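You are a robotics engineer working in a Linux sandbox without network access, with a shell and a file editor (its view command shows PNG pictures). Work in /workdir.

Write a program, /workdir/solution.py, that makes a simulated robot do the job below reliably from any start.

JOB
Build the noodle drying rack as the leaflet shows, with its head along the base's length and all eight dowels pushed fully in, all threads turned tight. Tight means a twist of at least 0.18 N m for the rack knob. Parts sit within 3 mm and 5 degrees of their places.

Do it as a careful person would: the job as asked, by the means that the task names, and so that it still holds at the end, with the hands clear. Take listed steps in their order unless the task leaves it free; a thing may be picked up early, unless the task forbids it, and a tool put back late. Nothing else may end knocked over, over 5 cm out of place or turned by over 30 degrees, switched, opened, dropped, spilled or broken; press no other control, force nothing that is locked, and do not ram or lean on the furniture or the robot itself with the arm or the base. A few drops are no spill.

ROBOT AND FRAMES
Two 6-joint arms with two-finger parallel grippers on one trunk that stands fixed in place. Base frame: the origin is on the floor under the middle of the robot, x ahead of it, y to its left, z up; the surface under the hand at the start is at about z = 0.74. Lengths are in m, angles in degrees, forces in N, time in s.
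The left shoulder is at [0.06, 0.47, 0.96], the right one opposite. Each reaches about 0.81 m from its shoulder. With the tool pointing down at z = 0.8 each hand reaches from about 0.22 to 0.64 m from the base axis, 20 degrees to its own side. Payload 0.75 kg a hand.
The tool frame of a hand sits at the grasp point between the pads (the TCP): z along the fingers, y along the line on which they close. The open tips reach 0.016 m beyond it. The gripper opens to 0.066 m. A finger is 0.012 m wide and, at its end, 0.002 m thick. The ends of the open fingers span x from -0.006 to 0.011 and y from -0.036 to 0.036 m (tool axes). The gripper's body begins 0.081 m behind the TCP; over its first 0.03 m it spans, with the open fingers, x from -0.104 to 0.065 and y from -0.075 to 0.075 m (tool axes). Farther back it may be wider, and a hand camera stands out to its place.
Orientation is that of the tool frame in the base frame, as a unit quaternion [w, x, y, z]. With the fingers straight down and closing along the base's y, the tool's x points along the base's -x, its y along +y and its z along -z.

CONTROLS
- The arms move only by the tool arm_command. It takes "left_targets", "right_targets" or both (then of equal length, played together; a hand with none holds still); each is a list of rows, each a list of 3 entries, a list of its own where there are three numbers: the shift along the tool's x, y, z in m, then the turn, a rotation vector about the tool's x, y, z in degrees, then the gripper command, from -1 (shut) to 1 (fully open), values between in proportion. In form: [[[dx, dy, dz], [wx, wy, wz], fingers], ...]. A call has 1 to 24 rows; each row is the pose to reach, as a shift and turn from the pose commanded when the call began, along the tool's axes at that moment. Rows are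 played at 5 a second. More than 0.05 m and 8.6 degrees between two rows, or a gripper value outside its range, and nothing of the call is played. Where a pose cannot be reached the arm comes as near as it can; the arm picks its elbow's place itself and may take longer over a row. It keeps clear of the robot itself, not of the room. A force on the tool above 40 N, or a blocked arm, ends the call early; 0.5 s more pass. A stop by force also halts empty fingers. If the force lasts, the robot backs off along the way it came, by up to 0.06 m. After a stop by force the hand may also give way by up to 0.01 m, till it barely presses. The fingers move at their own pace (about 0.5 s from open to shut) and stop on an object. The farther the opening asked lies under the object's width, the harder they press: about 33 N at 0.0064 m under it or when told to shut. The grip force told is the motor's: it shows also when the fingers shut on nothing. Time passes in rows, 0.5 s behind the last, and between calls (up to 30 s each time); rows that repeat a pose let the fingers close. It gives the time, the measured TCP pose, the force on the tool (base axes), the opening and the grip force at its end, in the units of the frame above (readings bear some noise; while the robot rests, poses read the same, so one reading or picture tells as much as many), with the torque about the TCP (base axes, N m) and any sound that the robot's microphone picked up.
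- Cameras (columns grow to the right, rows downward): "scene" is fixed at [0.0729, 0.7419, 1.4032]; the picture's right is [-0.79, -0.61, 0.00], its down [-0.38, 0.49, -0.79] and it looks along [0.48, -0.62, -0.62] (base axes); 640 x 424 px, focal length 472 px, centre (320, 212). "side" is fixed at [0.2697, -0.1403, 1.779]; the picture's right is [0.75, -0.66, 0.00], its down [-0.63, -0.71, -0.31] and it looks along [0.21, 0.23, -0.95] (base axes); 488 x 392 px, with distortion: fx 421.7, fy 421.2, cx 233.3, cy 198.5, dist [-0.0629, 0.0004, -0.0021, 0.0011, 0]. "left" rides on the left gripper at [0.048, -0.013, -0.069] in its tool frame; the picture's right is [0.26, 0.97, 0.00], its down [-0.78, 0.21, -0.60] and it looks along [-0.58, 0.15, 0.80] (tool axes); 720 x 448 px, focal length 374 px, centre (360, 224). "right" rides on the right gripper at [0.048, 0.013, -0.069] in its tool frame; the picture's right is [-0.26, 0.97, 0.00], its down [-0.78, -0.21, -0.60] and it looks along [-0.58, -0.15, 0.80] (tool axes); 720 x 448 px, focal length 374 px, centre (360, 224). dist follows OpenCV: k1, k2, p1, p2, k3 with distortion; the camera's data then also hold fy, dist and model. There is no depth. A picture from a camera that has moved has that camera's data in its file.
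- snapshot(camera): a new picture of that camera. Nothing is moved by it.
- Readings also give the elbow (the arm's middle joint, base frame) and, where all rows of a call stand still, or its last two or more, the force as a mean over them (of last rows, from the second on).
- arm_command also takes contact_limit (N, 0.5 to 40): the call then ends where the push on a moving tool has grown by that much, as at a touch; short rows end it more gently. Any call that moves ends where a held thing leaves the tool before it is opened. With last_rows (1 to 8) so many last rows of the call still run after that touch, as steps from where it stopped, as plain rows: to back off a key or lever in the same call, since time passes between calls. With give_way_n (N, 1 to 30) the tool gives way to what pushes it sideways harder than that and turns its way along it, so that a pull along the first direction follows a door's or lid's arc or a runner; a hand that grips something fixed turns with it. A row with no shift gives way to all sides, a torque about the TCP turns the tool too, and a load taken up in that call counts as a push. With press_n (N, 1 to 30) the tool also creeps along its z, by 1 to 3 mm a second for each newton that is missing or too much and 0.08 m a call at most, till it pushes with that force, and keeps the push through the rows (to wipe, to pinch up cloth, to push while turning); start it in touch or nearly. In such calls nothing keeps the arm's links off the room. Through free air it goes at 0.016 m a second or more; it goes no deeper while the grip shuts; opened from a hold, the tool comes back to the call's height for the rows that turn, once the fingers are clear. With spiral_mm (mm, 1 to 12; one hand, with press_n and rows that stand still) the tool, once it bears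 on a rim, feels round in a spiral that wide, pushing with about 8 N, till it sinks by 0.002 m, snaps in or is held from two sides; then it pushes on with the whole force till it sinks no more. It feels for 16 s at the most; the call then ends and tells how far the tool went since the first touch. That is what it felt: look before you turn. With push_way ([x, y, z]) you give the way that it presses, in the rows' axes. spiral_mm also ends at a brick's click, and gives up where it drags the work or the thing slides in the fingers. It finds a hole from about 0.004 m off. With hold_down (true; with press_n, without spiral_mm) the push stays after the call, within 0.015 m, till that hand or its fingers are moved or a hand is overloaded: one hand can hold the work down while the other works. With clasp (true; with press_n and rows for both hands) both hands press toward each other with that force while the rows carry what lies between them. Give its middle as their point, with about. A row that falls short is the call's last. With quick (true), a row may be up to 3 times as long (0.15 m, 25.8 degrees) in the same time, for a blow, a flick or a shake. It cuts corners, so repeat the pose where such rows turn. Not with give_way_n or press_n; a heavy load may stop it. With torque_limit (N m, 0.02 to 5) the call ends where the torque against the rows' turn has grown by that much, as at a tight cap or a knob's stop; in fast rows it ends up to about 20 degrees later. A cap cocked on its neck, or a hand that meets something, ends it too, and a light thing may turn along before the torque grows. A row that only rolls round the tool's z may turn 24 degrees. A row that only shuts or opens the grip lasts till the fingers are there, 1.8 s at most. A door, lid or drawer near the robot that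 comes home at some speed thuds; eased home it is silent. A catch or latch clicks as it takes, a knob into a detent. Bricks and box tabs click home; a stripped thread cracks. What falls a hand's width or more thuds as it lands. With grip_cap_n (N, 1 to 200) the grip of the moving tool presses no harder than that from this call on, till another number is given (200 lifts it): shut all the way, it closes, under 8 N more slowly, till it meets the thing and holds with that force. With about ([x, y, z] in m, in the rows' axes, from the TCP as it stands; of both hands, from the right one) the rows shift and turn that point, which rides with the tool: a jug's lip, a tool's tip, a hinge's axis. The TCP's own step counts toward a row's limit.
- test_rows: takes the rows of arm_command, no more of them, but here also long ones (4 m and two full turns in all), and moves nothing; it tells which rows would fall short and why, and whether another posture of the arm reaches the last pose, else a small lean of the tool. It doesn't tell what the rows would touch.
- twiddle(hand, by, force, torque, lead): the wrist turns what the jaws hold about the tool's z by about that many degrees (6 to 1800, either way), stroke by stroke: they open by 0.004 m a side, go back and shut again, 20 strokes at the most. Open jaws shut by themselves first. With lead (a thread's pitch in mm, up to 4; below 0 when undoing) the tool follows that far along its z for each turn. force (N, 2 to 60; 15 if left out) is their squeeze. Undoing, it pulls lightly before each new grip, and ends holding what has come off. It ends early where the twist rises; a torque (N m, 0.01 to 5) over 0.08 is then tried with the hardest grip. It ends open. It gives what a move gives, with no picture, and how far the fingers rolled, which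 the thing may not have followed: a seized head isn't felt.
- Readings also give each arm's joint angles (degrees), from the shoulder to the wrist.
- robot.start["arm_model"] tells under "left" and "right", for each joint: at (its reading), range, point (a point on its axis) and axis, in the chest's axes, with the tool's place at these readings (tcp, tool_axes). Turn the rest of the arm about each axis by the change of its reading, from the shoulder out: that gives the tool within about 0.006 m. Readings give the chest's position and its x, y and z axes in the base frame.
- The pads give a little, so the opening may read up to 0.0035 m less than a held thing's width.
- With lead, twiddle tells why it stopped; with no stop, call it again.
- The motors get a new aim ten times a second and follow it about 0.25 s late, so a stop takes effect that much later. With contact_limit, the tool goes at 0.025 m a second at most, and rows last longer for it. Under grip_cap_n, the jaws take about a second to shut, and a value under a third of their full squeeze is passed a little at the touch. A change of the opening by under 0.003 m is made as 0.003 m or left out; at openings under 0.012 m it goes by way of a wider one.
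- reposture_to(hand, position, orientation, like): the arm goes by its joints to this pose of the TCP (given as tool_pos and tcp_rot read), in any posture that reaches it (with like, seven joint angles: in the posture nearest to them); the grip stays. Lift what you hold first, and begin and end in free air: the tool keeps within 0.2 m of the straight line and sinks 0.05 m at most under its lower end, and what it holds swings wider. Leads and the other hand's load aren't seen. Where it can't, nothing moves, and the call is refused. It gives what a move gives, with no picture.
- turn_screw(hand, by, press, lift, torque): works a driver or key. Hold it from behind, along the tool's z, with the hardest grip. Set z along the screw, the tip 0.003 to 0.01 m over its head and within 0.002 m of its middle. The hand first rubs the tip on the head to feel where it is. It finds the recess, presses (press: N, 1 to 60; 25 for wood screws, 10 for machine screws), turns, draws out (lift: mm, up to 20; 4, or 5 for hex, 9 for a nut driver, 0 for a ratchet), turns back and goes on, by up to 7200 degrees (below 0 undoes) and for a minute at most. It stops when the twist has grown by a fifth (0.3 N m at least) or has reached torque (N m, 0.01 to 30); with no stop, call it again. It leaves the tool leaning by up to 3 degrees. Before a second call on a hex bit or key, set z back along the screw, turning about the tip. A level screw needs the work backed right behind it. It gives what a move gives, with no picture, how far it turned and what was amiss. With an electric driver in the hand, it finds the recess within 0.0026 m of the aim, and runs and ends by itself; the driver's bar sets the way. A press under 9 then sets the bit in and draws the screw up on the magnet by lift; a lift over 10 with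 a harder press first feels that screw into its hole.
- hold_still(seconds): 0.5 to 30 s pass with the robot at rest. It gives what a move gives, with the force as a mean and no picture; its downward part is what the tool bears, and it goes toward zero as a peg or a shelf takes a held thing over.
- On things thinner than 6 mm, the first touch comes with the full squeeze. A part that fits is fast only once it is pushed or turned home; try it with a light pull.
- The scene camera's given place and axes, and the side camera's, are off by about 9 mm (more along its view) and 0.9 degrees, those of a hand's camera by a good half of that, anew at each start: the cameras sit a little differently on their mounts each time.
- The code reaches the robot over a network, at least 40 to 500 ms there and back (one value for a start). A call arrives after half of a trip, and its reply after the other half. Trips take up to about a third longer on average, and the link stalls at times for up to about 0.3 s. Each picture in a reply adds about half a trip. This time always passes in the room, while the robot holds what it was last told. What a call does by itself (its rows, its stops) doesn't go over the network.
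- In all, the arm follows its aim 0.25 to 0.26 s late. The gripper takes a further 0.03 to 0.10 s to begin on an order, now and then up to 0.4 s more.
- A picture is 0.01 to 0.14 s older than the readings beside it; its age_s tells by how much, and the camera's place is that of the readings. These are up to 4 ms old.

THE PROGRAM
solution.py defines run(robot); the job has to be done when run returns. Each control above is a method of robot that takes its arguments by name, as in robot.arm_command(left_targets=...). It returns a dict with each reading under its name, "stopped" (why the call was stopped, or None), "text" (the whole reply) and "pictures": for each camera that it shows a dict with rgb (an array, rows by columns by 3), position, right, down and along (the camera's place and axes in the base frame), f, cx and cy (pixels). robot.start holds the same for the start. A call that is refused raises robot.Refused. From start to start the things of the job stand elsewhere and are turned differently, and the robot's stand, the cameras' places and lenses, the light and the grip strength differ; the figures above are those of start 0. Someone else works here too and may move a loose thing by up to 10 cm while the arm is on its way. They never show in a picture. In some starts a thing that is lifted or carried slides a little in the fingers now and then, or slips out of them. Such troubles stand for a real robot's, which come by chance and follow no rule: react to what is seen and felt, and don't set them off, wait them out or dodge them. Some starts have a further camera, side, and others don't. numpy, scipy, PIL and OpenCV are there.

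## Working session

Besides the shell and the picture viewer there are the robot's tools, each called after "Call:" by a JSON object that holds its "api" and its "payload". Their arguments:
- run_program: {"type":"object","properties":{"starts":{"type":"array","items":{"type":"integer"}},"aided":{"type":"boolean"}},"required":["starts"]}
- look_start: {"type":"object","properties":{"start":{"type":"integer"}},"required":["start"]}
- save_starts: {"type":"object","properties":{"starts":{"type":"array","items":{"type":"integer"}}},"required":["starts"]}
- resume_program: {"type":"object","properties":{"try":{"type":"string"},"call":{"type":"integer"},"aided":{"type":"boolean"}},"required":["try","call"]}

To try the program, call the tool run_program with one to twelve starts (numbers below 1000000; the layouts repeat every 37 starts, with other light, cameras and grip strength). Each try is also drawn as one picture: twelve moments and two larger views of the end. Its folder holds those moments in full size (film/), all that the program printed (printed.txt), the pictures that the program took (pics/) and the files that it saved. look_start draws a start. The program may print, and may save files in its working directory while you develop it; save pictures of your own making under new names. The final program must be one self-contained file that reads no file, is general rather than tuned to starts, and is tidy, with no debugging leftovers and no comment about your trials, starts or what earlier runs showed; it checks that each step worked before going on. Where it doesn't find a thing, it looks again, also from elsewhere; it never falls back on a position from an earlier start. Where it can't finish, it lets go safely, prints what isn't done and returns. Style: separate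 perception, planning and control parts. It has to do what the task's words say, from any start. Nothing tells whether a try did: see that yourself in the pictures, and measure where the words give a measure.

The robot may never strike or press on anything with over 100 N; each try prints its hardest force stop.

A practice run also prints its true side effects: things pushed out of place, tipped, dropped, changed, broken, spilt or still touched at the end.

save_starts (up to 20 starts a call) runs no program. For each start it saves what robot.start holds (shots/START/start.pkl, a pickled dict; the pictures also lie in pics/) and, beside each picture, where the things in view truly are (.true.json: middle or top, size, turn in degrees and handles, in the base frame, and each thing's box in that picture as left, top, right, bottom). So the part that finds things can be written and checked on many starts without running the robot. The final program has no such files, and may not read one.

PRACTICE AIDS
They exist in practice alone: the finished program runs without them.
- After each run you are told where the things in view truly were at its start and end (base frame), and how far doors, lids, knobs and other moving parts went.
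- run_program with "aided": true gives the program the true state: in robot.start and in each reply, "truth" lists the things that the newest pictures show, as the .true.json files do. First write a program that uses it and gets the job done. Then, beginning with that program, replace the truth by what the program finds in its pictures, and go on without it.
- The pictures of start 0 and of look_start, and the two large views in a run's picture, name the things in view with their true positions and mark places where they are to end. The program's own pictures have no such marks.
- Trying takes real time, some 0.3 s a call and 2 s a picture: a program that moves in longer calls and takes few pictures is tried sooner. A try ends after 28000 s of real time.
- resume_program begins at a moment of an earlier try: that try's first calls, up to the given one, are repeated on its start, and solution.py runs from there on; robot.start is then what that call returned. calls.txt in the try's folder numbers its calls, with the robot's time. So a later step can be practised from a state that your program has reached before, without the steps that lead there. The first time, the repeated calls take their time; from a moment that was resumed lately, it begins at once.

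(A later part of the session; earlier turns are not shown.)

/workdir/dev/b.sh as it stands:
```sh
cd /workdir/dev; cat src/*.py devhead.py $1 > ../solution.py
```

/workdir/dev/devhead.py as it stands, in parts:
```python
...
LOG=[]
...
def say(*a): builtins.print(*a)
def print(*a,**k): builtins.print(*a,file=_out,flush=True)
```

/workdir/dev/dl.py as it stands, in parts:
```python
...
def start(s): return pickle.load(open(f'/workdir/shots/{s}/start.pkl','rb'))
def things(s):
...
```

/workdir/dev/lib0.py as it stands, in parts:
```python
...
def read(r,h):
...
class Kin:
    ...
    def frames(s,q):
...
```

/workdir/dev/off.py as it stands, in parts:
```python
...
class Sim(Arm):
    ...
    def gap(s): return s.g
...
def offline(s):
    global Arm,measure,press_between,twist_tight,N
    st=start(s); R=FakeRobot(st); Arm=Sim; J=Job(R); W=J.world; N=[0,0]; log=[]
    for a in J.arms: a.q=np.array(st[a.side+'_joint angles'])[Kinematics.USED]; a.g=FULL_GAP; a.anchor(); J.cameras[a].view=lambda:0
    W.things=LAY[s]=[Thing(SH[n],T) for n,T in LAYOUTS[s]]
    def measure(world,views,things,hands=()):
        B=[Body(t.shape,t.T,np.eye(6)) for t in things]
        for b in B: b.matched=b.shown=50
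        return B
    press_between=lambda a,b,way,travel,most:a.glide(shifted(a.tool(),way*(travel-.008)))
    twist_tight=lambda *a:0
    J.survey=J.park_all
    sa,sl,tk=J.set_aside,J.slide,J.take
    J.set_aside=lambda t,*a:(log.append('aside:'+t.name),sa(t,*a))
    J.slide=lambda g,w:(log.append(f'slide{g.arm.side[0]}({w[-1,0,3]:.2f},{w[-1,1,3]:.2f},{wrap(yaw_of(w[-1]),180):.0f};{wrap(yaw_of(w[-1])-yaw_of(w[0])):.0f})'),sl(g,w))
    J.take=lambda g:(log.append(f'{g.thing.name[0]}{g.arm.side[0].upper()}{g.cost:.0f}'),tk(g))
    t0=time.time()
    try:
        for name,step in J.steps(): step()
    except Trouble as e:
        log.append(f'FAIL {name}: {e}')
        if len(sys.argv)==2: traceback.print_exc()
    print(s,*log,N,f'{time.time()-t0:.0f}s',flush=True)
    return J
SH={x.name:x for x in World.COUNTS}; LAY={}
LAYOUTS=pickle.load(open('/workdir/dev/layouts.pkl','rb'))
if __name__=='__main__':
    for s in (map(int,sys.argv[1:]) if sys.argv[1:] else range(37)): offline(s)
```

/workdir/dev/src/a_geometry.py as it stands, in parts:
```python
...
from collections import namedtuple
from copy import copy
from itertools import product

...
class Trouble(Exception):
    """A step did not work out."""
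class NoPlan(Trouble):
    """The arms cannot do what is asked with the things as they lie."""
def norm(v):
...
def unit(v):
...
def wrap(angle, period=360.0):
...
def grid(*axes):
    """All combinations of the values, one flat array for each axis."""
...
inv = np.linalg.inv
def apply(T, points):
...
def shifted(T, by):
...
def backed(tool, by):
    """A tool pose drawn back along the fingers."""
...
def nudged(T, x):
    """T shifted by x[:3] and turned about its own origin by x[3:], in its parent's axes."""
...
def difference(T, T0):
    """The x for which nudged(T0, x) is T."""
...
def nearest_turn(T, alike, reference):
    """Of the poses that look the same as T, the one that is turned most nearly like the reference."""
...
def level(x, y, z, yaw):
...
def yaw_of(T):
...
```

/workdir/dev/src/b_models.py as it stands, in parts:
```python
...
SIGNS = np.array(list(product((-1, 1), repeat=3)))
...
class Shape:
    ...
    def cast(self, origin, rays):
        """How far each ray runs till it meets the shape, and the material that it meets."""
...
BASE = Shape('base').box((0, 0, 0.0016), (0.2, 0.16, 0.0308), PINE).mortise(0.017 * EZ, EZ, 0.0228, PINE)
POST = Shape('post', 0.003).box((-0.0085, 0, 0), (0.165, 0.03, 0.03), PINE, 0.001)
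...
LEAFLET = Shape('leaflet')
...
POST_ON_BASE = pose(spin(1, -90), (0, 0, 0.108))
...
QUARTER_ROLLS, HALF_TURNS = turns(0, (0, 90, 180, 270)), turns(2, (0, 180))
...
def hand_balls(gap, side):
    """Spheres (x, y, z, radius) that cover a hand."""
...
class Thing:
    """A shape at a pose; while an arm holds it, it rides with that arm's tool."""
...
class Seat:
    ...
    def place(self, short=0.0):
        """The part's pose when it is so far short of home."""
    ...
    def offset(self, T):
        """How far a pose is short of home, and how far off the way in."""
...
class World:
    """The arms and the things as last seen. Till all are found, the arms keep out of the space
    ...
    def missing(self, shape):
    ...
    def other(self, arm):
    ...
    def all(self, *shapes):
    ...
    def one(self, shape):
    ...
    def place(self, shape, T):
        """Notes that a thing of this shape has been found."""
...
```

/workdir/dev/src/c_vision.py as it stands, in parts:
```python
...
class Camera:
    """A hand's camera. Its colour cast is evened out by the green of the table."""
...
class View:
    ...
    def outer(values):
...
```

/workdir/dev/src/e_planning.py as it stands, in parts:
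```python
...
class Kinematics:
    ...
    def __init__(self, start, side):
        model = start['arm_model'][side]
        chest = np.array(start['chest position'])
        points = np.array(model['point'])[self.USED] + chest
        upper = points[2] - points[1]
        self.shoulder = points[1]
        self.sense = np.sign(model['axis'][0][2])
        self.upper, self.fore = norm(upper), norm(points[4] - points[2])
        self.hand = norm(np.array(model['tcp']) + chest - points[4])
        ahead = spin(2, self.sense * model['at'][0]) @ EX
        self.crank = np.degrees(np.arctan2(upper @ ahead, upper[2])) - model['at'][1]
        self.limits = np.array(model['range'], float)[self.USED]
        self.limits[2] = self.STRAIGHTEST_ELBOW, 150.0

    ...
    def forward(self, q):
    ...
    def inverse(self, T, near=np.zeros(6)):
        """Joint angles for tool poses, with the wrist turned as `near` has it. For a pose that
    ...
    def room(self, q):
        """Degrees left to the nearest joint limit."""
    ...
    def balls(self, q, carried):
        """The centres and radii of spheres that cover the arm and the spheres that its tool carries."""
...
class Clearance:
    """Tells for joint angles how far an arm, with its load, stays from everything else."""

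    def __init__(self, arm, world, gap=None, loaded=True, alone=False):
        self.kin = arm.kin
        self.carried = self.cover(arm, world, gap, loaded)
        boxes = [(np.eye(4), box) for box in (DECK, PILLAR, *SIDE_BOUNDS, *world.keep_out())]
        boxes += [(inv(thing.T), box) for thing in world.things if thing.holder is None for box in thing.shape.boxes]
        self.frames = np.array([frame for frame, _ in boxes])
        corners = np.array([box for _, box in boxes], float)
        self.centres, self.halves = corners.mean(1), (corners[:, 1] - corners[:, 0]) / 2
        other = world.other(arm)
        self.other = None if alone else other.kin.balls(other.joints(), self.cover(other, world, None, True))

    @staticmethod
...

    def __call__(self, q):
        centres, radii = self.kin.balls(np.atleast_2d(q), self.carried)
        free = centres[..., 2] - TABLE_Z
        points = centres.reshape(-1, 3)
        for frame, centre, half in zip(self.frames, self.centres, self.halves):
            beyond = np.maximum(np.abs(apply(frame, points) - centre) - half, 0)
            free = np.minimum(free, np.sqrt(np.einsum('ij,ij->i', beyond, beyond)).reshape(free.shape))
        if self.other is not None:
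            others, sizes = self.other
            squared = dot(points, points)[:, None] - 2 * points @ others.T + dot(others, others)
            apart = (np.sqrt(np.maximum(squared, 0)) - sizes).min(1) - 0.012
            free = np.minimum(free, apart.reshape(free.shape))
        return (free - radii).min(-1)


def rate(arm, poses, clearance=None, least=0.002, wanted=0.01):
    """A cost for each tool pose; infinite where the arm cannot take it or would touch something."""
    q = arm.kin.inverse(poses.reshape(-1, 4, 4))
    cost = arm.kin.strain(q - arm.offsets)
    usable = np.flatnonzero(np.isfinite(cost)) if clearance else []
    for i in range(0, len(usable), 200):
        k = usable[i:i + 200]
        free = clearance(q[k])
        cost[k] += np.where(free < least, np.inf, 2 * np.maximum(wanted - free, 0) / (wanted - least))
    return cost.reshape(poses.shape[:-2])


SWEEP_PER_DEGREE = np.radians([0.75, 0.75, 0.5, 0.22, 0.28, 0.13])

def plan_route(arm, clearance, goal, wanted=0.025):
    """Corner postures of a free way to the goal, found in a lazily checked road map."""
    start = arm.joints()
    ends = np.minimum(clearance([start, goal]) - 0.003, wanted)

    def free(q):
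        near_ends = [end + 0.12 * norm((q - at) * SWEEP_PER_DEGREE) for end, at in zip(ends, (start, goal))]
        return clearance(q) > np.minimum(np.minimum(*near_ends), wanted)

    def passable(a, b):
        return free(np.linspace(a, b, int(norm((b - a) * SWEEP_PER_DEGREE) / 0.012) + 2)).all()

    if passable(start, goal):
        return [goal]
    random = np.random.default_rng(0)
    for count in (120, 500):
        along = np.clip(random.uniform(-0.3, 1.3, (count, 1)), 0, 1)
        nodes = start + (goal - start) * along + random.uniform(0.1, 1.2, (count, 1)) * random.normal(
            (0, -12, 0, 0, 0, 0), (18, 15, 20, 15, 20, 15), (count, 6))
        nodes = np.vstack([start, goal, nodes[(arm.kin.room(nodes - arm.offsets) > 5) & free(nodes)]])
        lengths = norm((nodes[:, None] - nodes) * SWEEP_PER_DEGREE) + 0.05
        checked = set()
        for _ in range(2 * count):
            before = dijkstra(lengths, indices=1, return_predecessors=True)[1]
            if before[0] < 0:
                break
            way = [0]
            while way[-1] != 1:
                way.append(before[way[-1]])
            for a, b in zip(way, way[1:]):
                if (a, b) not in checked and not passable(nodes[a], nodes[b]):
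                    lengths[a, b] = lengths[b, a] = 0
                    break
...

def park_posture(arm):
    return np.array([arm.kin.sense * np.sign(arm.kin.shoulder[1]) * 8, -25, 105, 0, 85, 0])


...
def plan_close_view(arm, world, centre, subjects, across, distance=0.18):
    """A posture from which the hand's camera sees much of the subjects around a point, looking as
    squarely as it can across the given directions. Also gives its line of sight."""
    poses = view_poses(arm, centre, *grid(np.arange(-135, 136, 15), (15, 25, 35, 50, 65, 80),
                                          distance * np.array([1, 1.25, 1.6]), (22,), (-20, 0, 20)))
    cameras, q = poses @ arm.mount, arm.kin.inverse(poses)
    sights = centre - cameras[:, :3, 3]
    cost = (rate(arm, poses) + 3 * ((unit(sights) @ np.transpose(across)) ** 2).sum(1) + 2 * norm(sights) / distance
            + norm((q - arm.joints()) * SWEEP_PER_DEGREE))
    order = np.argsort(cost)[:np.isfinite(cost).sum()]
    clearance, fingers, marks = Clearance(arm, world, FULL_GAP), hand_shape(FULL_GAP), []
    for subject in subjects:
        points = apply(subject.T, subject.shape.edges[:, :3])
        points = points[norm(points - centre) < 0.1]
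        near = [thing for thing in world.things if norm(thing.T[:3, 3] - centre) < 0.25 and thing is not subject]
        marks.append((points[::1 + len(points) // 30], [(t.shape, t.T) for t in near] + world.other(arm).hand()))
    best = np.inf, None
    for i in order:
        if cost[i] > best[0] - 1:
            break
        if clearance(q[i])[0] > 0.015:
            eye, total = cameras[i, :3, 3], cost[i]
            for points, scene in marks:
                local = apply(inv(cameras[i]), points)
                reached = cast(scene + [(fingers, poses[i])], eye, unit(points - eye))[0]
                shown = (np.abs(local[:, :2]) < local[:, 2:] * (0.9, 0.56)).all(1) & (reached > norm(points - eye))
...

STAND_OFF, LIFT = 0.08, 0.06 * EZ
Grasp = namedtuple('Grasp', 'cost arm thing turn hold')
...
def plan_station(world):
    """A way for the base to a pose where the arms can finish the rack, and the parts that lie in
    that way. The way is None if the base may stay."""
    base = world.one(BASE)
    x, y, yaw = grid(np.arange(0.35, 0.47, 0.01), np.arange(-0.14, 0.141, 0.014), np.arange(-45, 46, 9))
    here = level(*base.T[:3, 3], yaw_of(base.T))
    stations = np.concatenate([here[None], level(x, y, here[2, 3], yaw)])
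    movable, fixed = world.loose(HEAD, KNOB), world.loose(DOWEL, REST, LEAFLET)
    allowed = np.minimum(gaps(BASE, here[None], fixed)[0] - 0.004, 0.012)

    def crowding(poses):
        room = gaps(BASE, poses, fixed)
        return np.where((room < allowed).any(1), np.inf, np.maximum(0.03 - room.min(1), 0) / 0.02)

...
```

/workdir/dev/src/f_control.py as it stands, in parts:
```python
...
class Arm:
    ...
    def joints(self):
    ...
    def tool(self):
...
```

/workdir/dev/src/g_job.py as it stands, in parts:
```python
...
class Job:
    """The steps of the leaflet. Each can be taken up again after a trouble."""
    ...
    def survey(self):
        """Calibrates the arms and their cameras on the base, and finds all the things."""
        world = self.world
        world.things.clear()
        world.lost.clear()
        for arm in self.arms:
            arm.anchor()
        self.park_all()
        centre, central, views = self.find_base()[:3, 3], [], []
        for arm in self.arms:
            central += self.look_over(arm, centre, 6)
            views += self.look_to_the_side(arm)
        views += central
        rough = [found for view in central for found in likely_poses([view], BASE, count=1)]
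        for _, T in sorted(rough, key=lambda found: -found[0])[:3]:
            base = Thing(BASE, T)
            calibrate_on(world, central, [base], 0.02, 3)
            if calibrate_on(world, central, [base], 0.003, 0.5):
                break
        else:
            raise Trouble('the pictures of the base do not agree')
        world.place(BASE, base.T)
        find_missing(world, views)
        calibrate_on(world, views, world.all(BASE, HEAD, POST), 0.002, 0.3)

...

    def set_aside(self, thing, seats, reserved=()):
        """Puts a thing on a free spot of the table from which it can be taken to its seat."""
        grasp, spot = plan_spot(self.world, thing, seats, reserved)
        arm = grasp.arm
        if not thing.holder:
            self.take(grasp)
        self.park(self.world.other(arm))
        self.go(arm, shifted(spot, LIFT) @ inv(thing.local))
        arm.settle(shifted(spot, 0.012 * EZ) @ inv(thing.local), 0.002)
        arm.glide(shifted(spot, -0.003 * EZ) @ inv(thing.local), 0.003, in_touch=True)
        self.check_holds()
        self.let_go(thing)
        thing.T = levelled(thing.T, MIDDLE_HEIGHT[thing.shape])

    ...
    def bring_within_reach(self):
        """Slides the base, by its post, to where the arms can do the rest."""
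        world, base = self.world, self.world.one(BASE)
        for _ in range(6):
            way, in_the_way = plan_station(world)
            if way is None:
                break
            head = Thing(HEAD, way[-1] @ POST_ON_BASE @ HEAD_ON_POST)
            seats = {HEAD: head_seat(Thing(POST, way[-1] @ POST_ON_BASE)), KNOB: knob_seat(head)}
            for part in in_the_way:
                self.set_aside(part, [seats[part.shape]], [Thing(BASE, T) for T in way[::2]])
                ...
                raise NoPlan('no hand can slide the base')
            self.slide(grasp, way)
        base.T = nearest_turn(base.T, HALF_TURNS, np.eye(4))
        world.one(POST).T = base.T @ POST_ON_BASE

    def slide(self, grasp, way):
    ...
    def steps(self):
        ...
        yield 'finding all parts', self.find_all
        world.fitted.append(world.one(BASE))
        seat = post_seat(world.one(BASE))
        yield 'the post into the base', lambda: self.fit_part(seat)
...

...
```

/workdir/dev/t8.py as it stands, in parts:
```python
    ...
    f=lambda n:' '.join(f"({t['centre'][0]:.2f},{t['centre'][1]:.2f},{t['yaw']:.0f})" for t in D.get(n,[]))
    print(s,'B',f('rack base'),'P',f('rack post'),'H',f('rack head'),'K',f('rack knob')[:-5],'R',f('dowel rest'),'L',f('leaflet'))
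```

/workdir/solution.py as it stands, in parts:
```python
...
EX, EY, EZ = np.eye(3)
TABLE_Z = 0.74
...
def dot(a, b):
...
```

```bash
cd /workdir/dev; cat >> dl.py <<'E'
def plot(W,extra=(),name='m'):
    S=900; top=np.full((700,1300,3),255,np.uint8); side=np.full((600,1300,3),255,np.uint8)
    def ball(c,r,col):
        cv2.circle(top,(int(650-c[1]*S),int(700-c[0]*S)),max(1,int(r*S)),col,1); cv2.circle(side,(int(650-c[1]*S),int(590-(c[2]-.74)*S)),max(1,int(r*S)),col,1)
    for t in W.things:
        for lo,hi in t.shape.boxes:
            P=apply(t.T,np.where(SIGNS>0,hi,lo))
            for im,Q in((top,np.c_[650-P[:,1]*S,700-P[:,0]*S]),(side,np.c_[650-P[:,1]*S,590-(P[:,2]-.74)*S])): cv2.polylines(im,[cv2.convexHull(Q.astype(np.int32))],True,(0,120,0) if t.shape is not LEAFLET else (200,200,200),1)
    for (a,q),col in zip([(a,a.joints()) for a in W.arms]+list(extra),[(255,0,0),(0,0,255),(0,160,255),(200,0,200)]):
        for c,r in zip(*a.kin.balls(q,hand_balls(a.gap(),a.side))): ball(c,r,col)
    cv2.imwrite(f'/workdir/v/{name}.jpg',cv2.resize(np.vstack([top,side]),None,fx=.7,fy=.7,interpolation=cv2.INTER_AREA))
E
python3 - <<'E'
s=open('off.py').read()
s=s.replace("        if len(sys.argv)==2: traceback.print_exc()","""        if len(sys.argv)==2:
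            tb=sys.exc_info()[2]; ex=[]
            while tb:
                f=tb.tb_frame; print(f.f_code.co_name,tb.tb_lineno,end=' > '); tb=tb.tb_next
                if f.f_code.co_name=='plan_route': L=f.f_locals; ex=[(L['arm'],L['goal'])]; print(L['start'],L['goal'],L['ends'])
            plot(W,ex)""")
open('off.py','w').write(s)
E
python3 off.py 0 2>&1 | tail -20
```

```text
offline 31 > <lambda> 342 > fit_part 236 > line_up 205 > watch 112 > travel 23 > plan_route 175 > [ 24.323  -0.403 113.19   59.572  57.564 -95.493] [ 87.691  21.444  83.16  -53.759  91.45   84.354] [0.025 0.023]
0 pL1 aside:head hR1 aside:knob kL1 slider(0.37,-0.08,0;73) hR1 kL1 FAIL the knob onto the stud: the right arm finds no free way [76, 922] 12s
```

View /workdir/v/m.jpg

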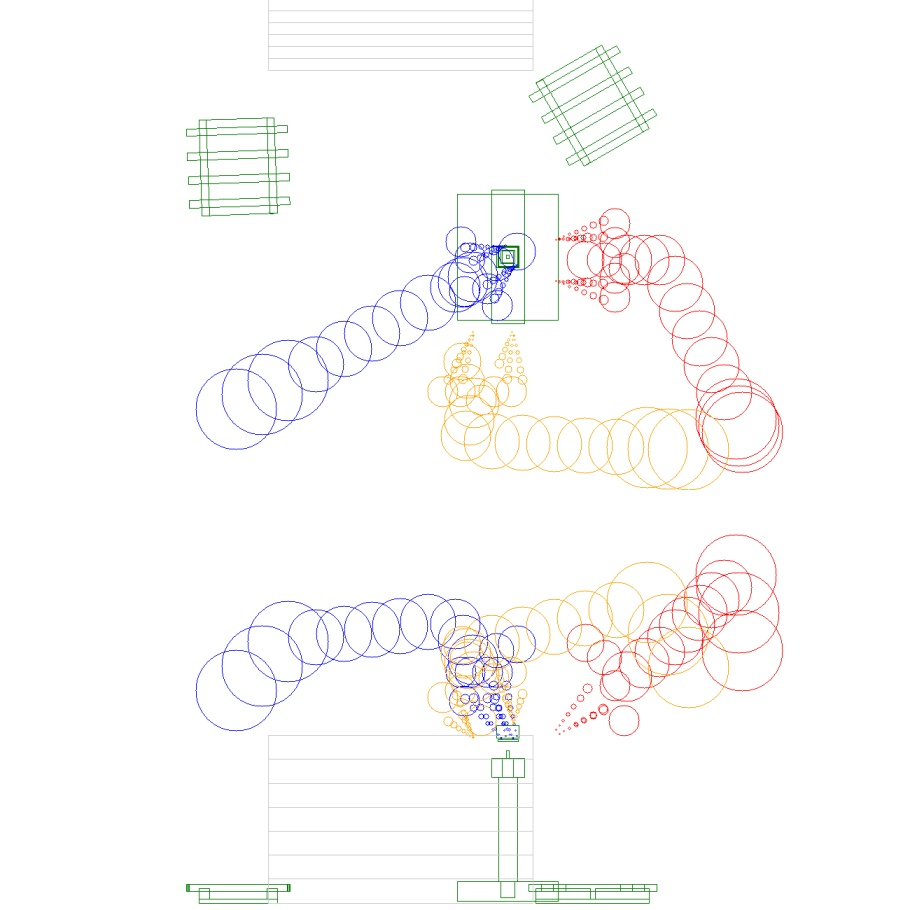

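```bash
cd /workdir/dev; python3 - <<'E'
s=open('src/e_planning.py').read()
a=s.index("    random = np.random.default_rng(0)\n    for count in (120, 500):");b=s.index("        lengths = norm((nodes[:, None]")
s=s[:a]+'''    random = np.random.default_rng(0)
    first, last = arm.kin.forward(np.array([start, goal]))
    for count, wanted in ((100, wanted), (400, wanted), (400, wanted / 2)):
        along = np.clip(random.uniform(-0.3, 1.3, (count, 1)), 0, 1)
        between, spread = start + (goal - start) * along, random.uniform(0.1, 1.2, (count, 1))
        tools = nudged(first, difference(last, first) * along + spread * random.normal(
            (0, 0, 0.03, 0, 0, 0), (0.05, 0.05, 0.05, 10, 10, 10), (count, 6)))
        nodes = np.vstack([between + spread * random.normal((0, -12, 0, 0, 0, 0), (18, 15, 20, 15, 20, 15), (count, 6)),
                           arm.kin.inverse(backed(tools, 0.06 * spread))])
        nodes = np.vstack([start, goal, nodes[(arm.kin.room(nodes - arm.offsets) > 5) & free(nodes)]])
'''+s[b:]
a=s.index("    best = np.inf, None\n    for i in order:");b=s.index('STAND_OFF, LIFT')
s=s[:a]+'''    rated = [(np.inf, 0)]
    for i in order:
        if cost[i] > min(rated)[0] - 1 and len(rated) > 5:
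            break
        free, eye = clearance(q[i])[0], cameras[i, :3, 3]
        if free > 0.015:
            total = cost[i] + max(0.04 - free, 0) / 0.025
            for points, scene in marks:
                local = apply(inv(cameras[i]), points)
                reached = cast(scene + [(fingers, poses[i])], eye, unit(points - eye))[0]
                shown = (np.abs(local[:, :2]) < local[:, 2:] * (0.9, 0.56)).all(1) & (reached > norm(points - eye))
                total += 7 * (1 - shown.mean()) ** 2
            rated.append((total, i))
    for _, i in sorted(rated[1:])[:5]:
        with suppress(NoPlan):
            plan_route(arm, clearance, q[i])
            return q[i], unit(sights[i])
    raise NoPlan(f'the {arm.side} hand finds no place to look from')


'''+s[b:]
s=s.replace("+ norm((q - arm.joints()) * SWEEP_PER_DEGREE))","+ 1.5 * norm((q - arm.joints()) * SWEEP_PER_DEGREE))")
open('src/e_planning.py','w').write(s)
s=open('src/a_geometry.py').read()
s=s.replace("from copy import copy\n","from contextlib import suppress\nfrom copy import copy\n")
open('src/a_geometry.py','w').write(s)
E
export OMP_NUM_THREADS=1 OPENBLAS_NUM_THREADS=1; python3 off.py 0 2>&1 | tail -20
```

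```text
0 pL1 aside:head hR1 aside:knob kL1 slider(0.37,-0.08,0;73) hR1 kL1 dL1 dL1 dL1 dL0 dR0 dR2 dR3 dR5 [237, 2747] 54s
```

```bash
cd /workdir/dev; export OMP_NUM_THREADS=1 OPENBLAS_NUM_THREADS=1; (python3 off.py $(seq 1 18) > /tmp/o1.txt 2>&1 &) ; (python3 off.py $(seq 19 36) > /tmp/o2.txt 2>&1 &); sleep 2
python3 - <<'E'
s=open('src/g_job.py').read()
s=s.replace("        world.fitted.append(world.one(BASE))\n        seat = post_seat","        seat = post_seat")
s=s.replace('''        world.place(BASE, base.T)
''','''        world.place(BASE, base.T)
        world.fitted.append(world.one(BASE))
''')
open('src/g_job.py','w').write(s)
s=open('off.py').read()
s=s.replace("    def measure(","    W.fitted.append(W.one(BASE))\n    def measure(")
open('off.py','w').write(s)
E
cat > e3.py <<'E'
import os,time,traceback
CFG=eval(open('/workdir/dev/cfg.txt').read())
SH={x.name:x for x in World.COUNTS}; TN={'base':'rack base','post':'rack post','head':'rack head','knob':'rack knob'}
CALL0=[0]; MEAS=[]
def n(): return CALL0[0]+len(LOG)
def wstate(W): return [(t.name,t.T,t.local,t.holder and t.holder.side,t in W.fitted,t in W.lost) for t in W.things]
def tr(thing):
    r=LOG[-1][2].get('truth',[]) if LOG else []
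    for _,_,r in LOG[::-1][:6]:
        c=[x for x in r.get('truth',[]) if x['name']==TN.get(thing.name,thing.name)]
        if c:
            x=min(c,key=lambda x:norm(np.array(x['centre'])-thing.T[:3,3]))
            if norm(np.array(x['centre'])-thing.T[:3,3])<.025: return np.array(x['centre'])
_view=Camera.view
def view(self):
    v=_view(self); v.n=n(); v.tag=f'{n():04d}_{self.arm.side}'
    pickle.dump((cv2.imencode('.png',np.clip(v.rgb,0,255).astype(np.uint8))[1],v.f,v.centre,v.motors,self.arm.gap(),self.arm.side),open(f'view_{v.n}.pkl','wb')); return v
Camera.view=view
_measure=measure
def measure(world,views,things,hands=()):
    B=_measure(world,views,things,hands)
    pickle.dump((wstate(world),[(v.n,v.T) for v in views],[world.things.index(t) for t in things],[T for _,T in hands],{a.side:(a.offsets,a.mount,a.gap(),a.tool()) for a in world.arms}),open(f'meas_{n()}.pkl','wb'))
    out=[]
    for t,b in list(zip(things,B))[:2]:
        d=difference(b.T,t.T); out.append(f'{t.name} {b.matched}/{b.shown} d={(d[:3]*1000).round(1)} {norm(d[3:]):.1f}deg')
    if len(things)==2 and tr(things[0]) is not None and tr(things[1]) is not None: out.append(f'relerr {(1000*(B[1].T[:3,3]-B[0].T[:3,3]-tr(things[1])+tr(things[0]))).round(1)}')
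    print(f'   [{n()}] measure',*out); return B
_command=command
def command(aims,**o):
    try: _command(aims,**o)
    except Stopped as e: print(f'   [{n()}] STOP',e); raise
def wrapm(cls,name,fmt):
    f=getattr(cls,name)
    def g(*a,**k):
        n0=n(); r=f(*a,**k); print(f'   [{n0}-{n()}] {name}',fmt(r,*a)); return r
    setattr(cls,name,g)
wrapm(Job,'take',lambda r,j,g:f'{g.thing.name} {g.arm.side} cost {g.cost:.1f} gap {g.arm.gap()}')
wrapm(Job,'advance',lambda r,j,p,s,short:f'{r} want {short*1000:.0f} got {np.array(s.offset(p.T))*1000}')
wrapm(Job,'inspect',lambda r,*a:r and np.array(r)*1000)
wrapm(Job,'set_aside',lambda r,j,t,*a:f'{t.name} {t.T[:3,3]}')
wrapm(Job,'slide',lambda r,j,g,w:f'{g.arm.side} {w[-1,:2,3]} {yaw_of(w[-1]):.0f} -> {j.world.one(BASE).T[:2,3]} {yaw_of(j.world.one(BASE).T):.0f}')
wrapm(Job,'line_up',lambda r,j,p,s,l:np.array(s.offset(p.T))*1000)
_fm=find_missing
def find_missing(world,views):
    _fm(world,views); print(f'   [{n()}] find_missing: still',{s.name:world.missing(s) for s in world.COUNTS if world.missing(s)})
    pickle.dump((wstate(world),[(v.n,v.T) for v in views],[],[],{a.side:(a.offsets,a.mount,a.gap(),a.tool()) for a in world.arms}),open(f'find_{n()}.pkl','wb'))
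_cal=calibrate
def calibrate(arms,S):
    r=_cal(arms,S); print('   calibrate',len(S),np.percentile(r,[50,90,100])); return r
def run(robot):
    first=0
    if 'arm_model' not in robot.start:
        st0,first,CALL0[0],arms,ws=pickle.load(open(CFG['resume'],'rb')); now=robot.start; robot.start={**now,**st0}
    else: st0={k:robot.start[k] for k in('arm_model','chest position')}
    J=Job(robot); W=J.world; A={a.side:a for a in J.arms}
    if first:
        for a,x in zip(J.arms,arms): a.offsets,a.mount,a.aim,a.trim,a.opening,J.cameras[a].casts,J.overviews[a]=x
        for name,T,local,h,fitted,lost in ws:
            t=Thing(SH[name],local); t.holder=A.get(h); W.things.append(t); W.fitted+=[t]*fitted; W.lost+=[t]*lost
    steps=J.steps; t0=time.time()
    def logged():
        for i,(name,step) in enumerate(steps()):
            if i<first: continue
            if i>CFG.get('last',99): return
            pickle.dump((st0,i,n(),[(a.offsets,a.mount,a.aim,a.trim,a.opening,J.cameras[a].casts,J.overviews[a]) for a in J.arms],wstate(W)),open(f'state_{i}.pkl','wb'))
            print(f'== {i} {name} call {n()} t={J.arms[0].link.readings["t"]} real {time.time()-t0:.0f}')
            yield name,step
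    J.steps=logged
    try: J.run()
    except Exception: print(traceback.format_exc()); say('CRASH')
    pickle.dump((st0,LOG),open('log.pkl','wb'))
    say(f'calls {n()} real {time.time()-t0:.0f}',*[l.strip()[:90]+' |' for l in open('out.txt') if l[0] not in ' ='][-8:])
E
echo "dict(last=3)" > cfg.txt; sh b.sh e3.py; sleep 500; cat /tmp/o1.txt /tmp/o2.txt
```

```text
1 pL1 aside:head hR1 aside:knob kR0 slidel(0.40,-0.13,27;-28) slidel(0.40,-0.13,27;0) slidel(0.40,-0.13,27;0) slidel(0.40,-0.13,27;0) slidel(0.40,-0.13,27;0) slidel(0.40,-0.13,27;0) hR1 kR0 dL1 dL1 dL1 dL0 dR0 dR1 dR1 dR1 [302, 3511] 86s
2 pL1 slidel(0.37,-0.08,0;-5) slidel(0.37,-0.08,0;0) slidel(0.37,-0.08,0;0) slidel(0.37,-0.08,0;0) slidel(0.37,-0.08,0;0) slidel(0.37,-0.08,0;0) hR1 kL1 dL0 dL1 dL1 dL2 FAIL a dowel into the left side: the left arm finds no free way [192, 2332] 102s
3 pL1 aside:head hR1 aside:knob kL0 slidel(0.39,-0.08,18;-20) hR1 kR1 dL1 dL1 dL1 dL0 dR0 dR0 dR1 dR0 [237, 2678] 48s
4 pL1 aside:knob kL0 slider(0.37,-0.06,0;57) slidel(0.37,-0.06,0;0) slidel(0.37,-0.06,0;0) slidel(0.37,-0.06,0;0) FAIL the base within reach: the left arm finds no free way [69, 896] 29s
5 pL2 aside:head hR1 slider(0.40,-0.14,27;-45) hR1 kR0 dL1 dL1 dL0 dR1 FAIL a dowel into the left side: the right arm finds no free way [138, 1580] 53s
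6 pL1 slider(0.38,-0.06,-9;23) slider(0.38,-0.06,-9;-0) slider(0.38,-0.06,-9;-0) slider(0.38,-0.06,-9;-0) slider(0.38,-0.06,-9;-0) slider(0.38,-0.06,-9;-0) FAIL the base within reach: the right arm finds no free way [82, 1104] 25s
7 pL2 FAIL the post into the base: the right hand finds no place to look from [9, 136] 65s
19 pL1 aside:head hR1 aside:knob kR1 slider(0.37,-0.08,0;28) slidel(0.37,-0.08,0;0) slidel(0.37,-0.08,0;0) slidel(0.37,-0.08,0;0) slidel(0.37,-0.08,0;0) slidel(0.37,-0.08,0;0) hR1 kR0 dL0 dL1 dL1 dL1 dR1 dR1 dR1 dR0 FAIL a dowel into the right side: the right arm finds no free way [288, 3430] 105s
20 pL5 aside:head hR1 slider(0.37,-0.08,0;1) slidel(0.37,-0.08,0;0) slidel(0.37,-0.08,0;0) slidel(0.37,-0.08,0;0) slidel(0.37,-0.08,0;0) slidel(0.37,-0.08,0;0) hR1 kR0 dL0 dL1 dL1 dL0 FAIL a dowel into the left side: the left arm finds no free way [204, 2488] 84s
21 pL1 aside:knob kR1 slidel(0.37,-0.08,0;-88) slidel(0.37,-0.08,0;0) slidel(0.37,-0.08,0;0) slidel(0.37,-0.08,0;0) slidel(0.37,-0.08,0;-0) slidel(0.37,-0.08,0;0) hR1 kR0 dL1 dL0 dL1 dL0 dR0 dR1 dR1 dR2 [291, 3496] 66s
22 pL1 slidel(0.40,-0.11,18;-21) slidel(0.40,-0.11,18;0) slidel(0.40,-0.11,18;0) slidel(0.40,-0.11,18;0) slidel(0.40,-0.11,18;0) slidel(0.40,-0.11,18;-0) hR1 kL2 dL1 dL1 dR2 FAIL a dowel into the left side: the right arm finds no free way [175, 2137] 45s
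23 pL1 aside:knob kL0 slidel(0.37,0.08,0;-76) aside:head hR2 hL2 kL0 dL1 dL0 FAIL a dowel into the left side: the left arm finds no free way [113, 1251] 59s
24 pL1 slider(0.38,-0.06,9;-75) aside:head FAIL the head onto the post: there is no free spot for the head [30, 411] 40s
25 FAIL looking over the table: the left arm finds no free way [1, 17] 8s
26 pL1 slider(0.40,0.11,-18;5) aside:head hR5 hL4 kL0 dL1 dL1 dL1 dL0 dR0 dR0 dR1 dR0 [224, 2531] 53s
```

```bash
cd /workdir/dev; pgrep -af off.py; tail -n +8 /tmp/o1.txt | cut -c1-330; tail -n +9 /tmp/o2.txt | cut -c1-330; cat cfg.txt; wc -l ../solution.py
```

```text
8 pL1 slider(0.37,-0.07,0;40) slidel(0.37,-0.07,0;0) slidel(0.37,-0.07,0;0) slidel(0.37,-0.07,0;0) slidel(0.37,-0.07,0;0) slidel(0.37,-0.07,0;0) hR1 kR1 FAIL the knob tight: the left arm finds no free way [126, 1654] 103s
9 pL1 slider(0.37,-0.04,0;12) hR1 kL1 dL1 dL1 dL1 dL0 dR0 dR1 FAIL a dowel into the right side: the right arm finds no free way [163, 1890] 18s
10 pL1 slider(0.37,-0.08,0;74) slidel(0.37,-0.08,0;0) slidel(0.37,-0.08,0;0) slidel(0.37,-0.08,0;0) slidel(0.37,-0.08,0;0) slidel(0.37,-0.08,0;0) hR1 kR0 dL1 dL1 dL0 dL0 dR0 dR1 dR1 dR0 FAIL a dowel into the right side: the right arm finds no free way [266, 3269] 96s
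11 pL2 aside:head hR1 aside:knob kR1 slider(0.37,-0.08,0;84) hR1 kR0 dL1 dL1 dL1 dL0 dR0 dR1 FAIL a dowel into the right side: the right arm finds no free way [185, 2132] 87s
12 pL1 aside:knob kL0 slidel(0.37,0.10,0;-89) aside:head hR2 hL2 kL0 dL1 dL1 FAIL a dowel into the left side: the left arm finds no free way [113, 1234] 51s
27 pL5 aside:head hR1 aside:knob kR0 slider(0.40,-0.14,27;-59) hR1 kR0 dL1 dL1 dL1 dL0 dR0 dR1 dR0 dR0 [235, 2717] 61s
28 pL1 aside:knob kR0 slider(0.37,-0.08,0;84) slidel(0.37,-0.08,0;0) slidel(0.37,-0.08,0;0) slidel(0.37,-0.08,0;0) slidel(0.37,-0.08,0;0) slidel(0.37,-0.08,0;0) hR1 kR0 dL1 dL1 dL1 dL0 dR0 dR0 dR1 FAIL a dowel into the right side: the right arm finds no free way [259, 3117] 71s
29 pL1 aside:knob kR0 FAIL the base within reach: the right arm finds no free way [17, 221] 14s
30 pR6 aside:knob kR0 slider(0.38,-0.08,9;100) hR1 kR0 dL1 dL0 dL1 dL0 dR0 dR1 FAIL a dowel into the right side: the right arm finds no free way [174, 2056] 40s
31 pL1 aside:head hR1 slidel(0.38,-0.10,9;0) slidel(0.38,-0.10,9;0) slidel(0.38,-0.10,9;0) slidel(0.38,-0.10,9;0) slidel(0.38,-0.10,9;-0) slidel(0.38,-0.10,9;0) hR1 kL2 dL1 dL1 dL1 dL0 dR0 dR0 dR1 dR0 FAIL a dowel into the right side: the right arm finds no free way [277, 3277] 124s
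dict(last=3)
2092 ../solution.py
```

```bash
cd /workdir/dev; pkill -f off.py; export OMP_NUM_THREADS=1 OPENBLAS_NUM_THREADS=1
sed -i 's/here = level(\*base.T\[:3, 3\], yaw_of(base.T))/here = level(*base.T[:3, 3], wrap(yaw_of(base.T), 180))/' src/e_planning.py
python3 off.py 25; cp ../v/m.jpg /tmp/a.jpg;  python3 off.py 29; cp ../v/m.jpg /tmp/b.jpg; python3 off.py 9; cp ../v/m.jpg /tmp/c.jpg; python3 mont.py 3 0.6 /tmp/a.jpg /tmp/b.jpg /tmp/c.jpg
```

```text
offline 32 > park_all 34 > park 30 > travel 23 > plan_route 179 > [-40.7   2.3  89.1   0.   90.6 -40.6] [ -8. -25. 105.   0.  85.   0.] [-0.028  0.025]
25 FAIL looking over the table: the left arm finds no free way [1, 17] 8s
offline 32 > bring_within_reach 256 > plan_station 480 > 29 pL1 FAIL the base within reach: there is no place for the base where the arms can finish the rack [16, 189] 5s
offline 32 > <lambda> 346 > fit_dowel 304 > line_up 203 > go 26 > travel 23 > plan_route 179 > [ 19.886  35.92   86.275  31.855  48.229 -79.664] [ 32.145  13.082  96.503  26.876  58.248 -69.739] [0.025 0.018]
9 pL1 slider(0.37,-0.04,0;12) hR1 kL1 dL1 dL1 dL1 dL0 dR0 dR1 FAIL a dowel into the right side: the right arm finds no free way [163, 1891] 16s
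```

View /workdir/v/m.jpg

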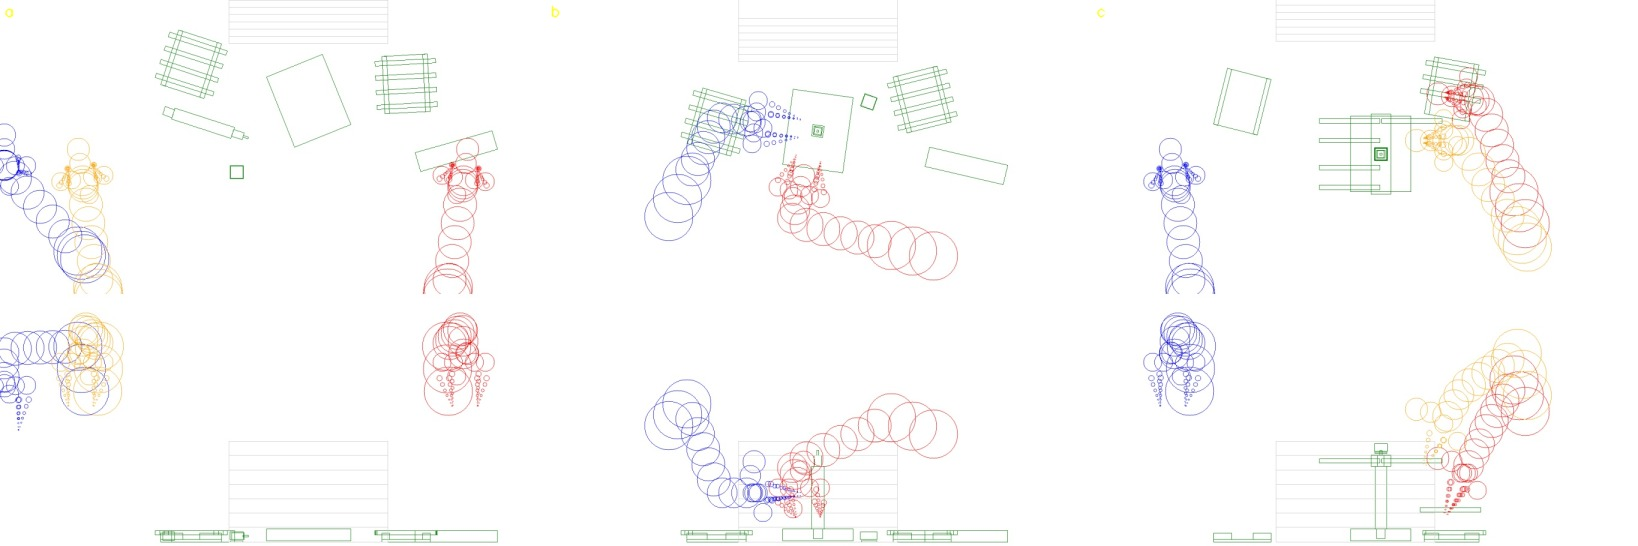

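```bash
cd /workdir/dev; export OMP_NUM_THREADS=1 OPENBLAS_NUM_THREADS=1; python3 - <<'E'
s=open('src/e_planning.py').read()
a=s.index("        self.frames = np.array([frame for frame, _ in boxes])");b=s.index("        other = world.other(arm)\n        self.other")
s=s[:a]+'''        self.frames = np.array([frame for frame, _ in boxes])
        corners = np.array([box for _, box in boxes], float)
        self.centres, self.halves = corners.mean(1), (corners[:, 1] - corners[:, 0]) / 2
        outlines = apply(inv(self.frames), self.centres[:, None] + SIGNS * self.halves[:, None])
        self.lows, self.highs = outlines.min(1), outlines.max(1)
'''+s[b:]
a=s.index("    def __call__(self, q):");b=s.index("def rate(")
s=s[:a]+'''    def __call__(self, q):
        centres, radii = self.kin.balls(np.atleast_2d(q), self.carried)
        free = np.minimum(centres[..., 2] - TABLE_Z - radii, self.FAR)
        reach = radii[:, None] + self.FAR
        near = ((centres.min(0) - reach < self.highs[:, None]) & (centres.max(0) + reach > self.lows[:, None])).all(-1)
        for k in np.flatnonzero(near.any(1)):
            beyond = np.abs(apply(self.frames[k], centres[:, near[k]]) - self.centres[k]) - self.halves[k]
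            apart = norm(np.maximum(beyond, 0)) + np.minimum(beyond.max(-1), 0)
            free[:, near[k]] = np.minimum(free[:, near[k]], apart - radii[near[k]])
        if self.other is not None:
            points, (others, sizes) = centres.reshape(-1, 3), self.other
            squared = dot(points, points)[:, None] - 2 * points @ others.T + dot(others, others)
            apart = (np.sqrt(np.maximum(squared, 0)) - sizes).min(1) - 0.012
            free = np.minimum(free, apart.reshape(free.shape) - radii)
        return free.min(-1)


'''+s[b:]
s=s.replace('''stays from everything else."""
''','''stays from everything else."""
    FAR = 0.045
''')
a=s.index("def plan_route(");b=s.index("def park_posture")
s=s[:a]+'''def ways_out(arm, q):
    """Postures in which the tool has been drawn back, raised, or both."""
    tool = arm.kin.forward(q)
    behind = unit(tool[:3, 2] * (1, 1, 0) - tool[:3, 0] * (1, 1, 0))
    back, up = grid((0, 0.05, 0.11), (0, 0.05, 0.11, 0.2))
    return arm.kin.inverse(shifted(tool, np.outer(up, EZ) - np.outer(back, behind))[1:], q)


def plan_route(arm, clearance, goal):
    """Corner postures of a free way to the goal, found in a lazily checked road map."""
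    start, wanted = arm.joints(), 0.025
    ends = clearance([start, goal]) - 0.003

    def free(q):
        near_ends = [end + 0.08 * norm((q - at) * SWEEP_PER_DEGREE) for end, at in zip(ends, (start, goal))]
        return clearance(q) > np.minimum(np.minimum(*near_ends), wanted)

    def passable(a, b):
        return free(np.linspace(a, b, int(norm((b - a) * SWEEP_PER_DEGREE) / 0.012) + 2)).all()

    if passable(start, goal):
        return [goal]
    random = np.random.default_rng(0)
    exits = np.vstack([ways_out(arm, start), ways_out(arm, goal), park_posture(arm)])
    for count, wanted in ((30, wanted), (200, wanted), (300, wanted / 2)):
        between = start + (goal - start) * np.clip(random.uniform(-0.3, 1.3, (count, 1)), 0, 1)
        nodes = np.vstack([exits, between + random.uniform(0.1, 1.2, (count, 1)) * random.normal(
            (0, -12, 0, 0, 0, 0), (18, 15, 20, 15, 20, 15), (count, 6))])
        nodes = np.vstack([start, goal, nodes[(arm.kin.room(nodes - arm.offsets) > 3) & free(nodes)]])
        lengths = norm((nodes[:, None] - nodes) * SWEEP_PER_DEGREE) + 0.05
        checked = set()
        for _ in range(100 + count):
            before = dijkstra(lengths, indices=1, return_predecessors=True)[1]
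            if before[0] < 0:
                break
            way = [0]
            while way[-1] != 1:
                way.append(before[way[-1]])
            for a, b in zip(way, way[1:]):
                if (a, b) not in checked and not passable(nodes[a], nodes[b]):
                    lengths[[a, b]] *= 1.1
                    lengths[a, b] = lengths[b, a] = np.inf
                    break
                checked.add((a, b))
            else:
                return list(nodes[way[1:]])
    raise NoPlan(f'the {arm.side} arm finds no free way')


'''+s[b:]
s=s.replace("lengths[[a, b]] *= 1.1","lengths[[node for node in (a, b) if node > 1]] += 0.03")
s=s.replace("level(*base.T[:3, 3], wrap(yaw_of(base.T), 180))","level(*base.T[:3, 3], yaw_of(base.T))")
open('src/e_planning.py','w').write(s)
s=open('src/g_job.py').read()
s=s.replace('''        for _ in range(6):
            way, in_the_way = plan_station(world)
            if way is None:
                break
''','''        for _ in range(6):
            base.T = nearest_turn(base.T, HALF_TURNS, np.eye(4))
            world.one(POST).T = base.T @ POST_ON_BASE
            way, in_the_way = plan_station(world)
            if way is None:
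                return
''').replace('''            self.slide(grasp, way)
        base.T = nearest_turn(base.T, HALF_TURNS, np.eye(4))
        world.one(POST).T = base.T @ POST_ON_BASE
''','''            self.slide(grasp, way)
        raise Trouble('the base does not get to its place')
''')
open('src/g_job.py','w').write(s)
E
(python3 off.py $(seq 0 18) > /tmp/o1.txt 2>&1 &) ; (python3 off.py $(seq 19 36) > /tmp/o2.txt 2>&1 &); sleep 420; cat /tmp/o1.txt /tmp/o2.txt | cut -c1-260
```

```text
0 pL1 aside:head hR1 aside:knob kL1 slider(0.37,-0.08,0;73) hR1 kL1 dL1 dL1 dL1 dL0 dR0 dR2 dR3 dR5 [237, 2759] 6s
1 pL1 aside:head hR1 aside:knob kR0 slidel(0.40,-0.13,27;-28) hR1 kR0 dL1 dL1 dL1 dL0 dR0 dR1 dR1 dR1 [237, 2733] 5s
2 pL1 slidel(0.37,-0.08,0;-5) hR1 kL1 dL0 dL1 dL1 dL2 dR0 dR0 dR1 dR0 [214, 2501] 5s
3 pL1 aside:head hR1 aside:knob kL0 slidel(0.39,-0.08,18;-20) hR1 kR1 dL1 dL1 dL1 dL0 dR0 dR0 dR1 dR0 [237, 2717] 5s
4 pL1 aside:knob kL0 slider(0.37,-0.06,0;57) hR1 kL1 dL0 dL1 dL1 dL0 dR0 dR0 dR1 dR0 [225, 2650] 3s
5 pL2 aside:head hR1 slider(0.40,-0.14,27;-45) hR1 kR0 dL1 dL1 dL0 dR1 FAIL a dowel into the left side: the left hand cannot hold the head against the push [142, 1689] 3s
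6 pL1 slider(0.38,-0.06,-9;23) hR1 kL1 dL0 dL1 dL0 dL1 dR0 dR1 dR1 dR0 [213, 2477] 4s
7 pL2 aside:head hR1 slider(0.40,-0.10,27;-58) hR1 kL2 dL0 dL0 dL1 dL0 dR0 dR1 dR1 dR0 [224, 2638] 6s
8 pL1 slider(0.37,-0.07,0;40) hR1 kR1 dL1 dL1 dL2 dL3 dR0 dR0 dR1 dR0 [213, 2509] 3s
9 pL1 slider(0.37,-0.04,0;12) hR1 kL1 dL1 dL1 dL1 dL0 dR0 dR1 dR1 dR0 [213, 2502] 3s
10 pL1 slider(0.37,-0.08,0;74) hR1 kR0 dL1 dL1 dL0 dL0 dR0 dR1 dR1 dR0 [213, 2561] 6s
11 pL2 aside:head hR1 aside:knob kR1 slider(0.37,-0.08,0;84) hR1 kR0 dL1 dL1 dL1 dL0 dR0 dR1 dR1 dR0 [235, 2766] 7s
12 pL1 aside:knob kL0 slidel(0.37,0.10,0;-89) aside:head hR2 hL2 kL0 dL1 dL1 dL1 dL0 dR0 dR0 dR1 dR0 [236, 2687] 6s
13 pL1 slider(0.41,-0.10,18;-75) hR1 aside:knob FAIL the knob onto the stud: there is no free spot for the knob [44, 564] 3s
14 pL1 slidel(0.37,-0.07,0;-21) hR1 kL1 dL1 dL0 dL1 dL0 dR0 dR1 dR1 dR2 [214, 2470] 4s
15 pL1 aside:head hR1 slider(0.37,-0.08,0;50) hR1 kL1 dL0 dL1 dL1 dL1 dR0 dR1 dR1 dR0 [224, 2583] 5s
16 pL1 slidel(0.39,-0.08,18;-34) hR1 kL1 dL1 dL1 dL1 dL1 dR0 dR1 dR1 dR1 [214, 2479] 3s
17 pL1 aside:knob kR1 slider(0.38,-0.08,0;84) hR1 kR0 dL1 dL0 dL1 dL1 dR0 dR1 dR1 dR0 [224, 2643] 5s
18 pL1 aside:head hR1 slidel(0.40,-0.14,27;-38) hR1 kR0 dL0 dL1 dL1 dR1 FAIL a dowel into the left side: the left hand cannot hold the head against the push [144, 1749] 4s
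19 pL1 aside:head hR1 aside:knob kR1 slider(0.37,-0.08,0;28) hR1 kR0 dL0 dL1 dL1 dL1 dR1 dR1 dR1 dR0 [235, 2731] 6s
20 pL5 aside:head hR1 slider(0.37,-0.08,0;1) hR1 kR0 dL0 dL1 dL1 dL0 dR0 dR1 dR0 dR1 [224, 2659] 7s
21 pL1 aside:knob kR1 slidel(0.37,-0.08,0;-88) hR1 kR0 dL1 dL0 dL1 dL0 dR0 dR1 dR1 dR2 [226, 2643] 5s
22 pL1 slidel(0.40,-0.11,18;-21) hR1 kL2 dL1 dL1 dR2 FAIL a dowel into the left side: the left hand cannot hold the head against the push [114, 1402] 2s
23 pL1 aside:knob kL0 slidel(0.37,0.08,0;-76) aside:head hR2 hL2 kL0 dL1 dL0 dL1 dL0 dR0 dR1 dR1 dR0 [236, 2695] 6s
24 pL1 slider(0.38,-0.06,9;-75) aside:head FAIL the head onto the post: there is no free spot for the head [30, 436] 6s
25 pL1 slidel(0.40,-0.11,18;-4) hR1 kR1 dL1 dL1 dR2 FAIL a dowel into the left side: the left hand cannot hold the head against the push [114, 1400] 4s
26 pL1 slider(0.40,0.11,-18;5) aside:head hR5 hL4 kL0 dL1 dL1 dL1 dL0 dR0 dR0 dR1 dR0 [224, 2564] 6s
27 pL5 aside:head hR1 aside:knob kR0 slider(0.40,-0.14,27;-59) hR1 kR0 dL1 dL1 dL1 dL0 dR0 dR1 dR0 dR0 [235, 2764] 6s
28 pL1 aside:knob kR0 slider(0.37,-0.08,0;84) hR1 kR0 dL1 dL1 dL1 dL0 dR0 dR0 dR1 dR0 [224, 2626] 5s
29 pL1 aside:knob kR0 slider(0.37,-0.08,0;8) hR1 kR0 dL0 dL1 dL1 dL0 dR0 dR1 dR1 dR0 [224, 2667] 6s
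30 pR6 aside:knob kR0 slider(0.38,-0.08,9;100) hR1 kR0 dL1 dL0 dL1 dL0 dR0 dR1 dR1 dR0 [224, 2680] 5s
31 pL1 aside:head hR1 slidel(0.38,-0.10,9;0) hR1 kL2 dL1 dL1 dL1 dL0 dR0 dR0 dR1 dR0 [226, 2662] 5s
32 pL1 aside:head hR1 slider(0.37,-0.07,0;3) hR1 kL1 dL1 dL0 dL1 dL0 dR0 dR0 dR0 dR0 [224, 2635] 5s
33 pL1 slidel(0.37,0.07,0;-87) aside:head hR3 hL2 kR1 dL1 dL1 dL1 dL0 dR0 dR1 dR1 dR0 [225, 2544] 5s
34 pL1 slider(0.40,0.10,-27;28) hL1 kL1 dL0 dL0 dL1 dL0 dR0 dR0 dR1 dR0 [213, 2508] 4s
35 pL1 aside:head hR1 aside:knob kR0 slider(0.37,-0.07,0;-2) hR1 kR0 dL0 dL0 dL1 dL0 dR0 dR1 dR0 dR0 [235, 2731] 5s
36 pL1 aside:knob kL0 slider(0.38,-0.13,9;78) hR1 kR1 dL1 dL1 dL0 dL1 dR0 dR1 dR1 dR0 [225, 2645] 6s
```

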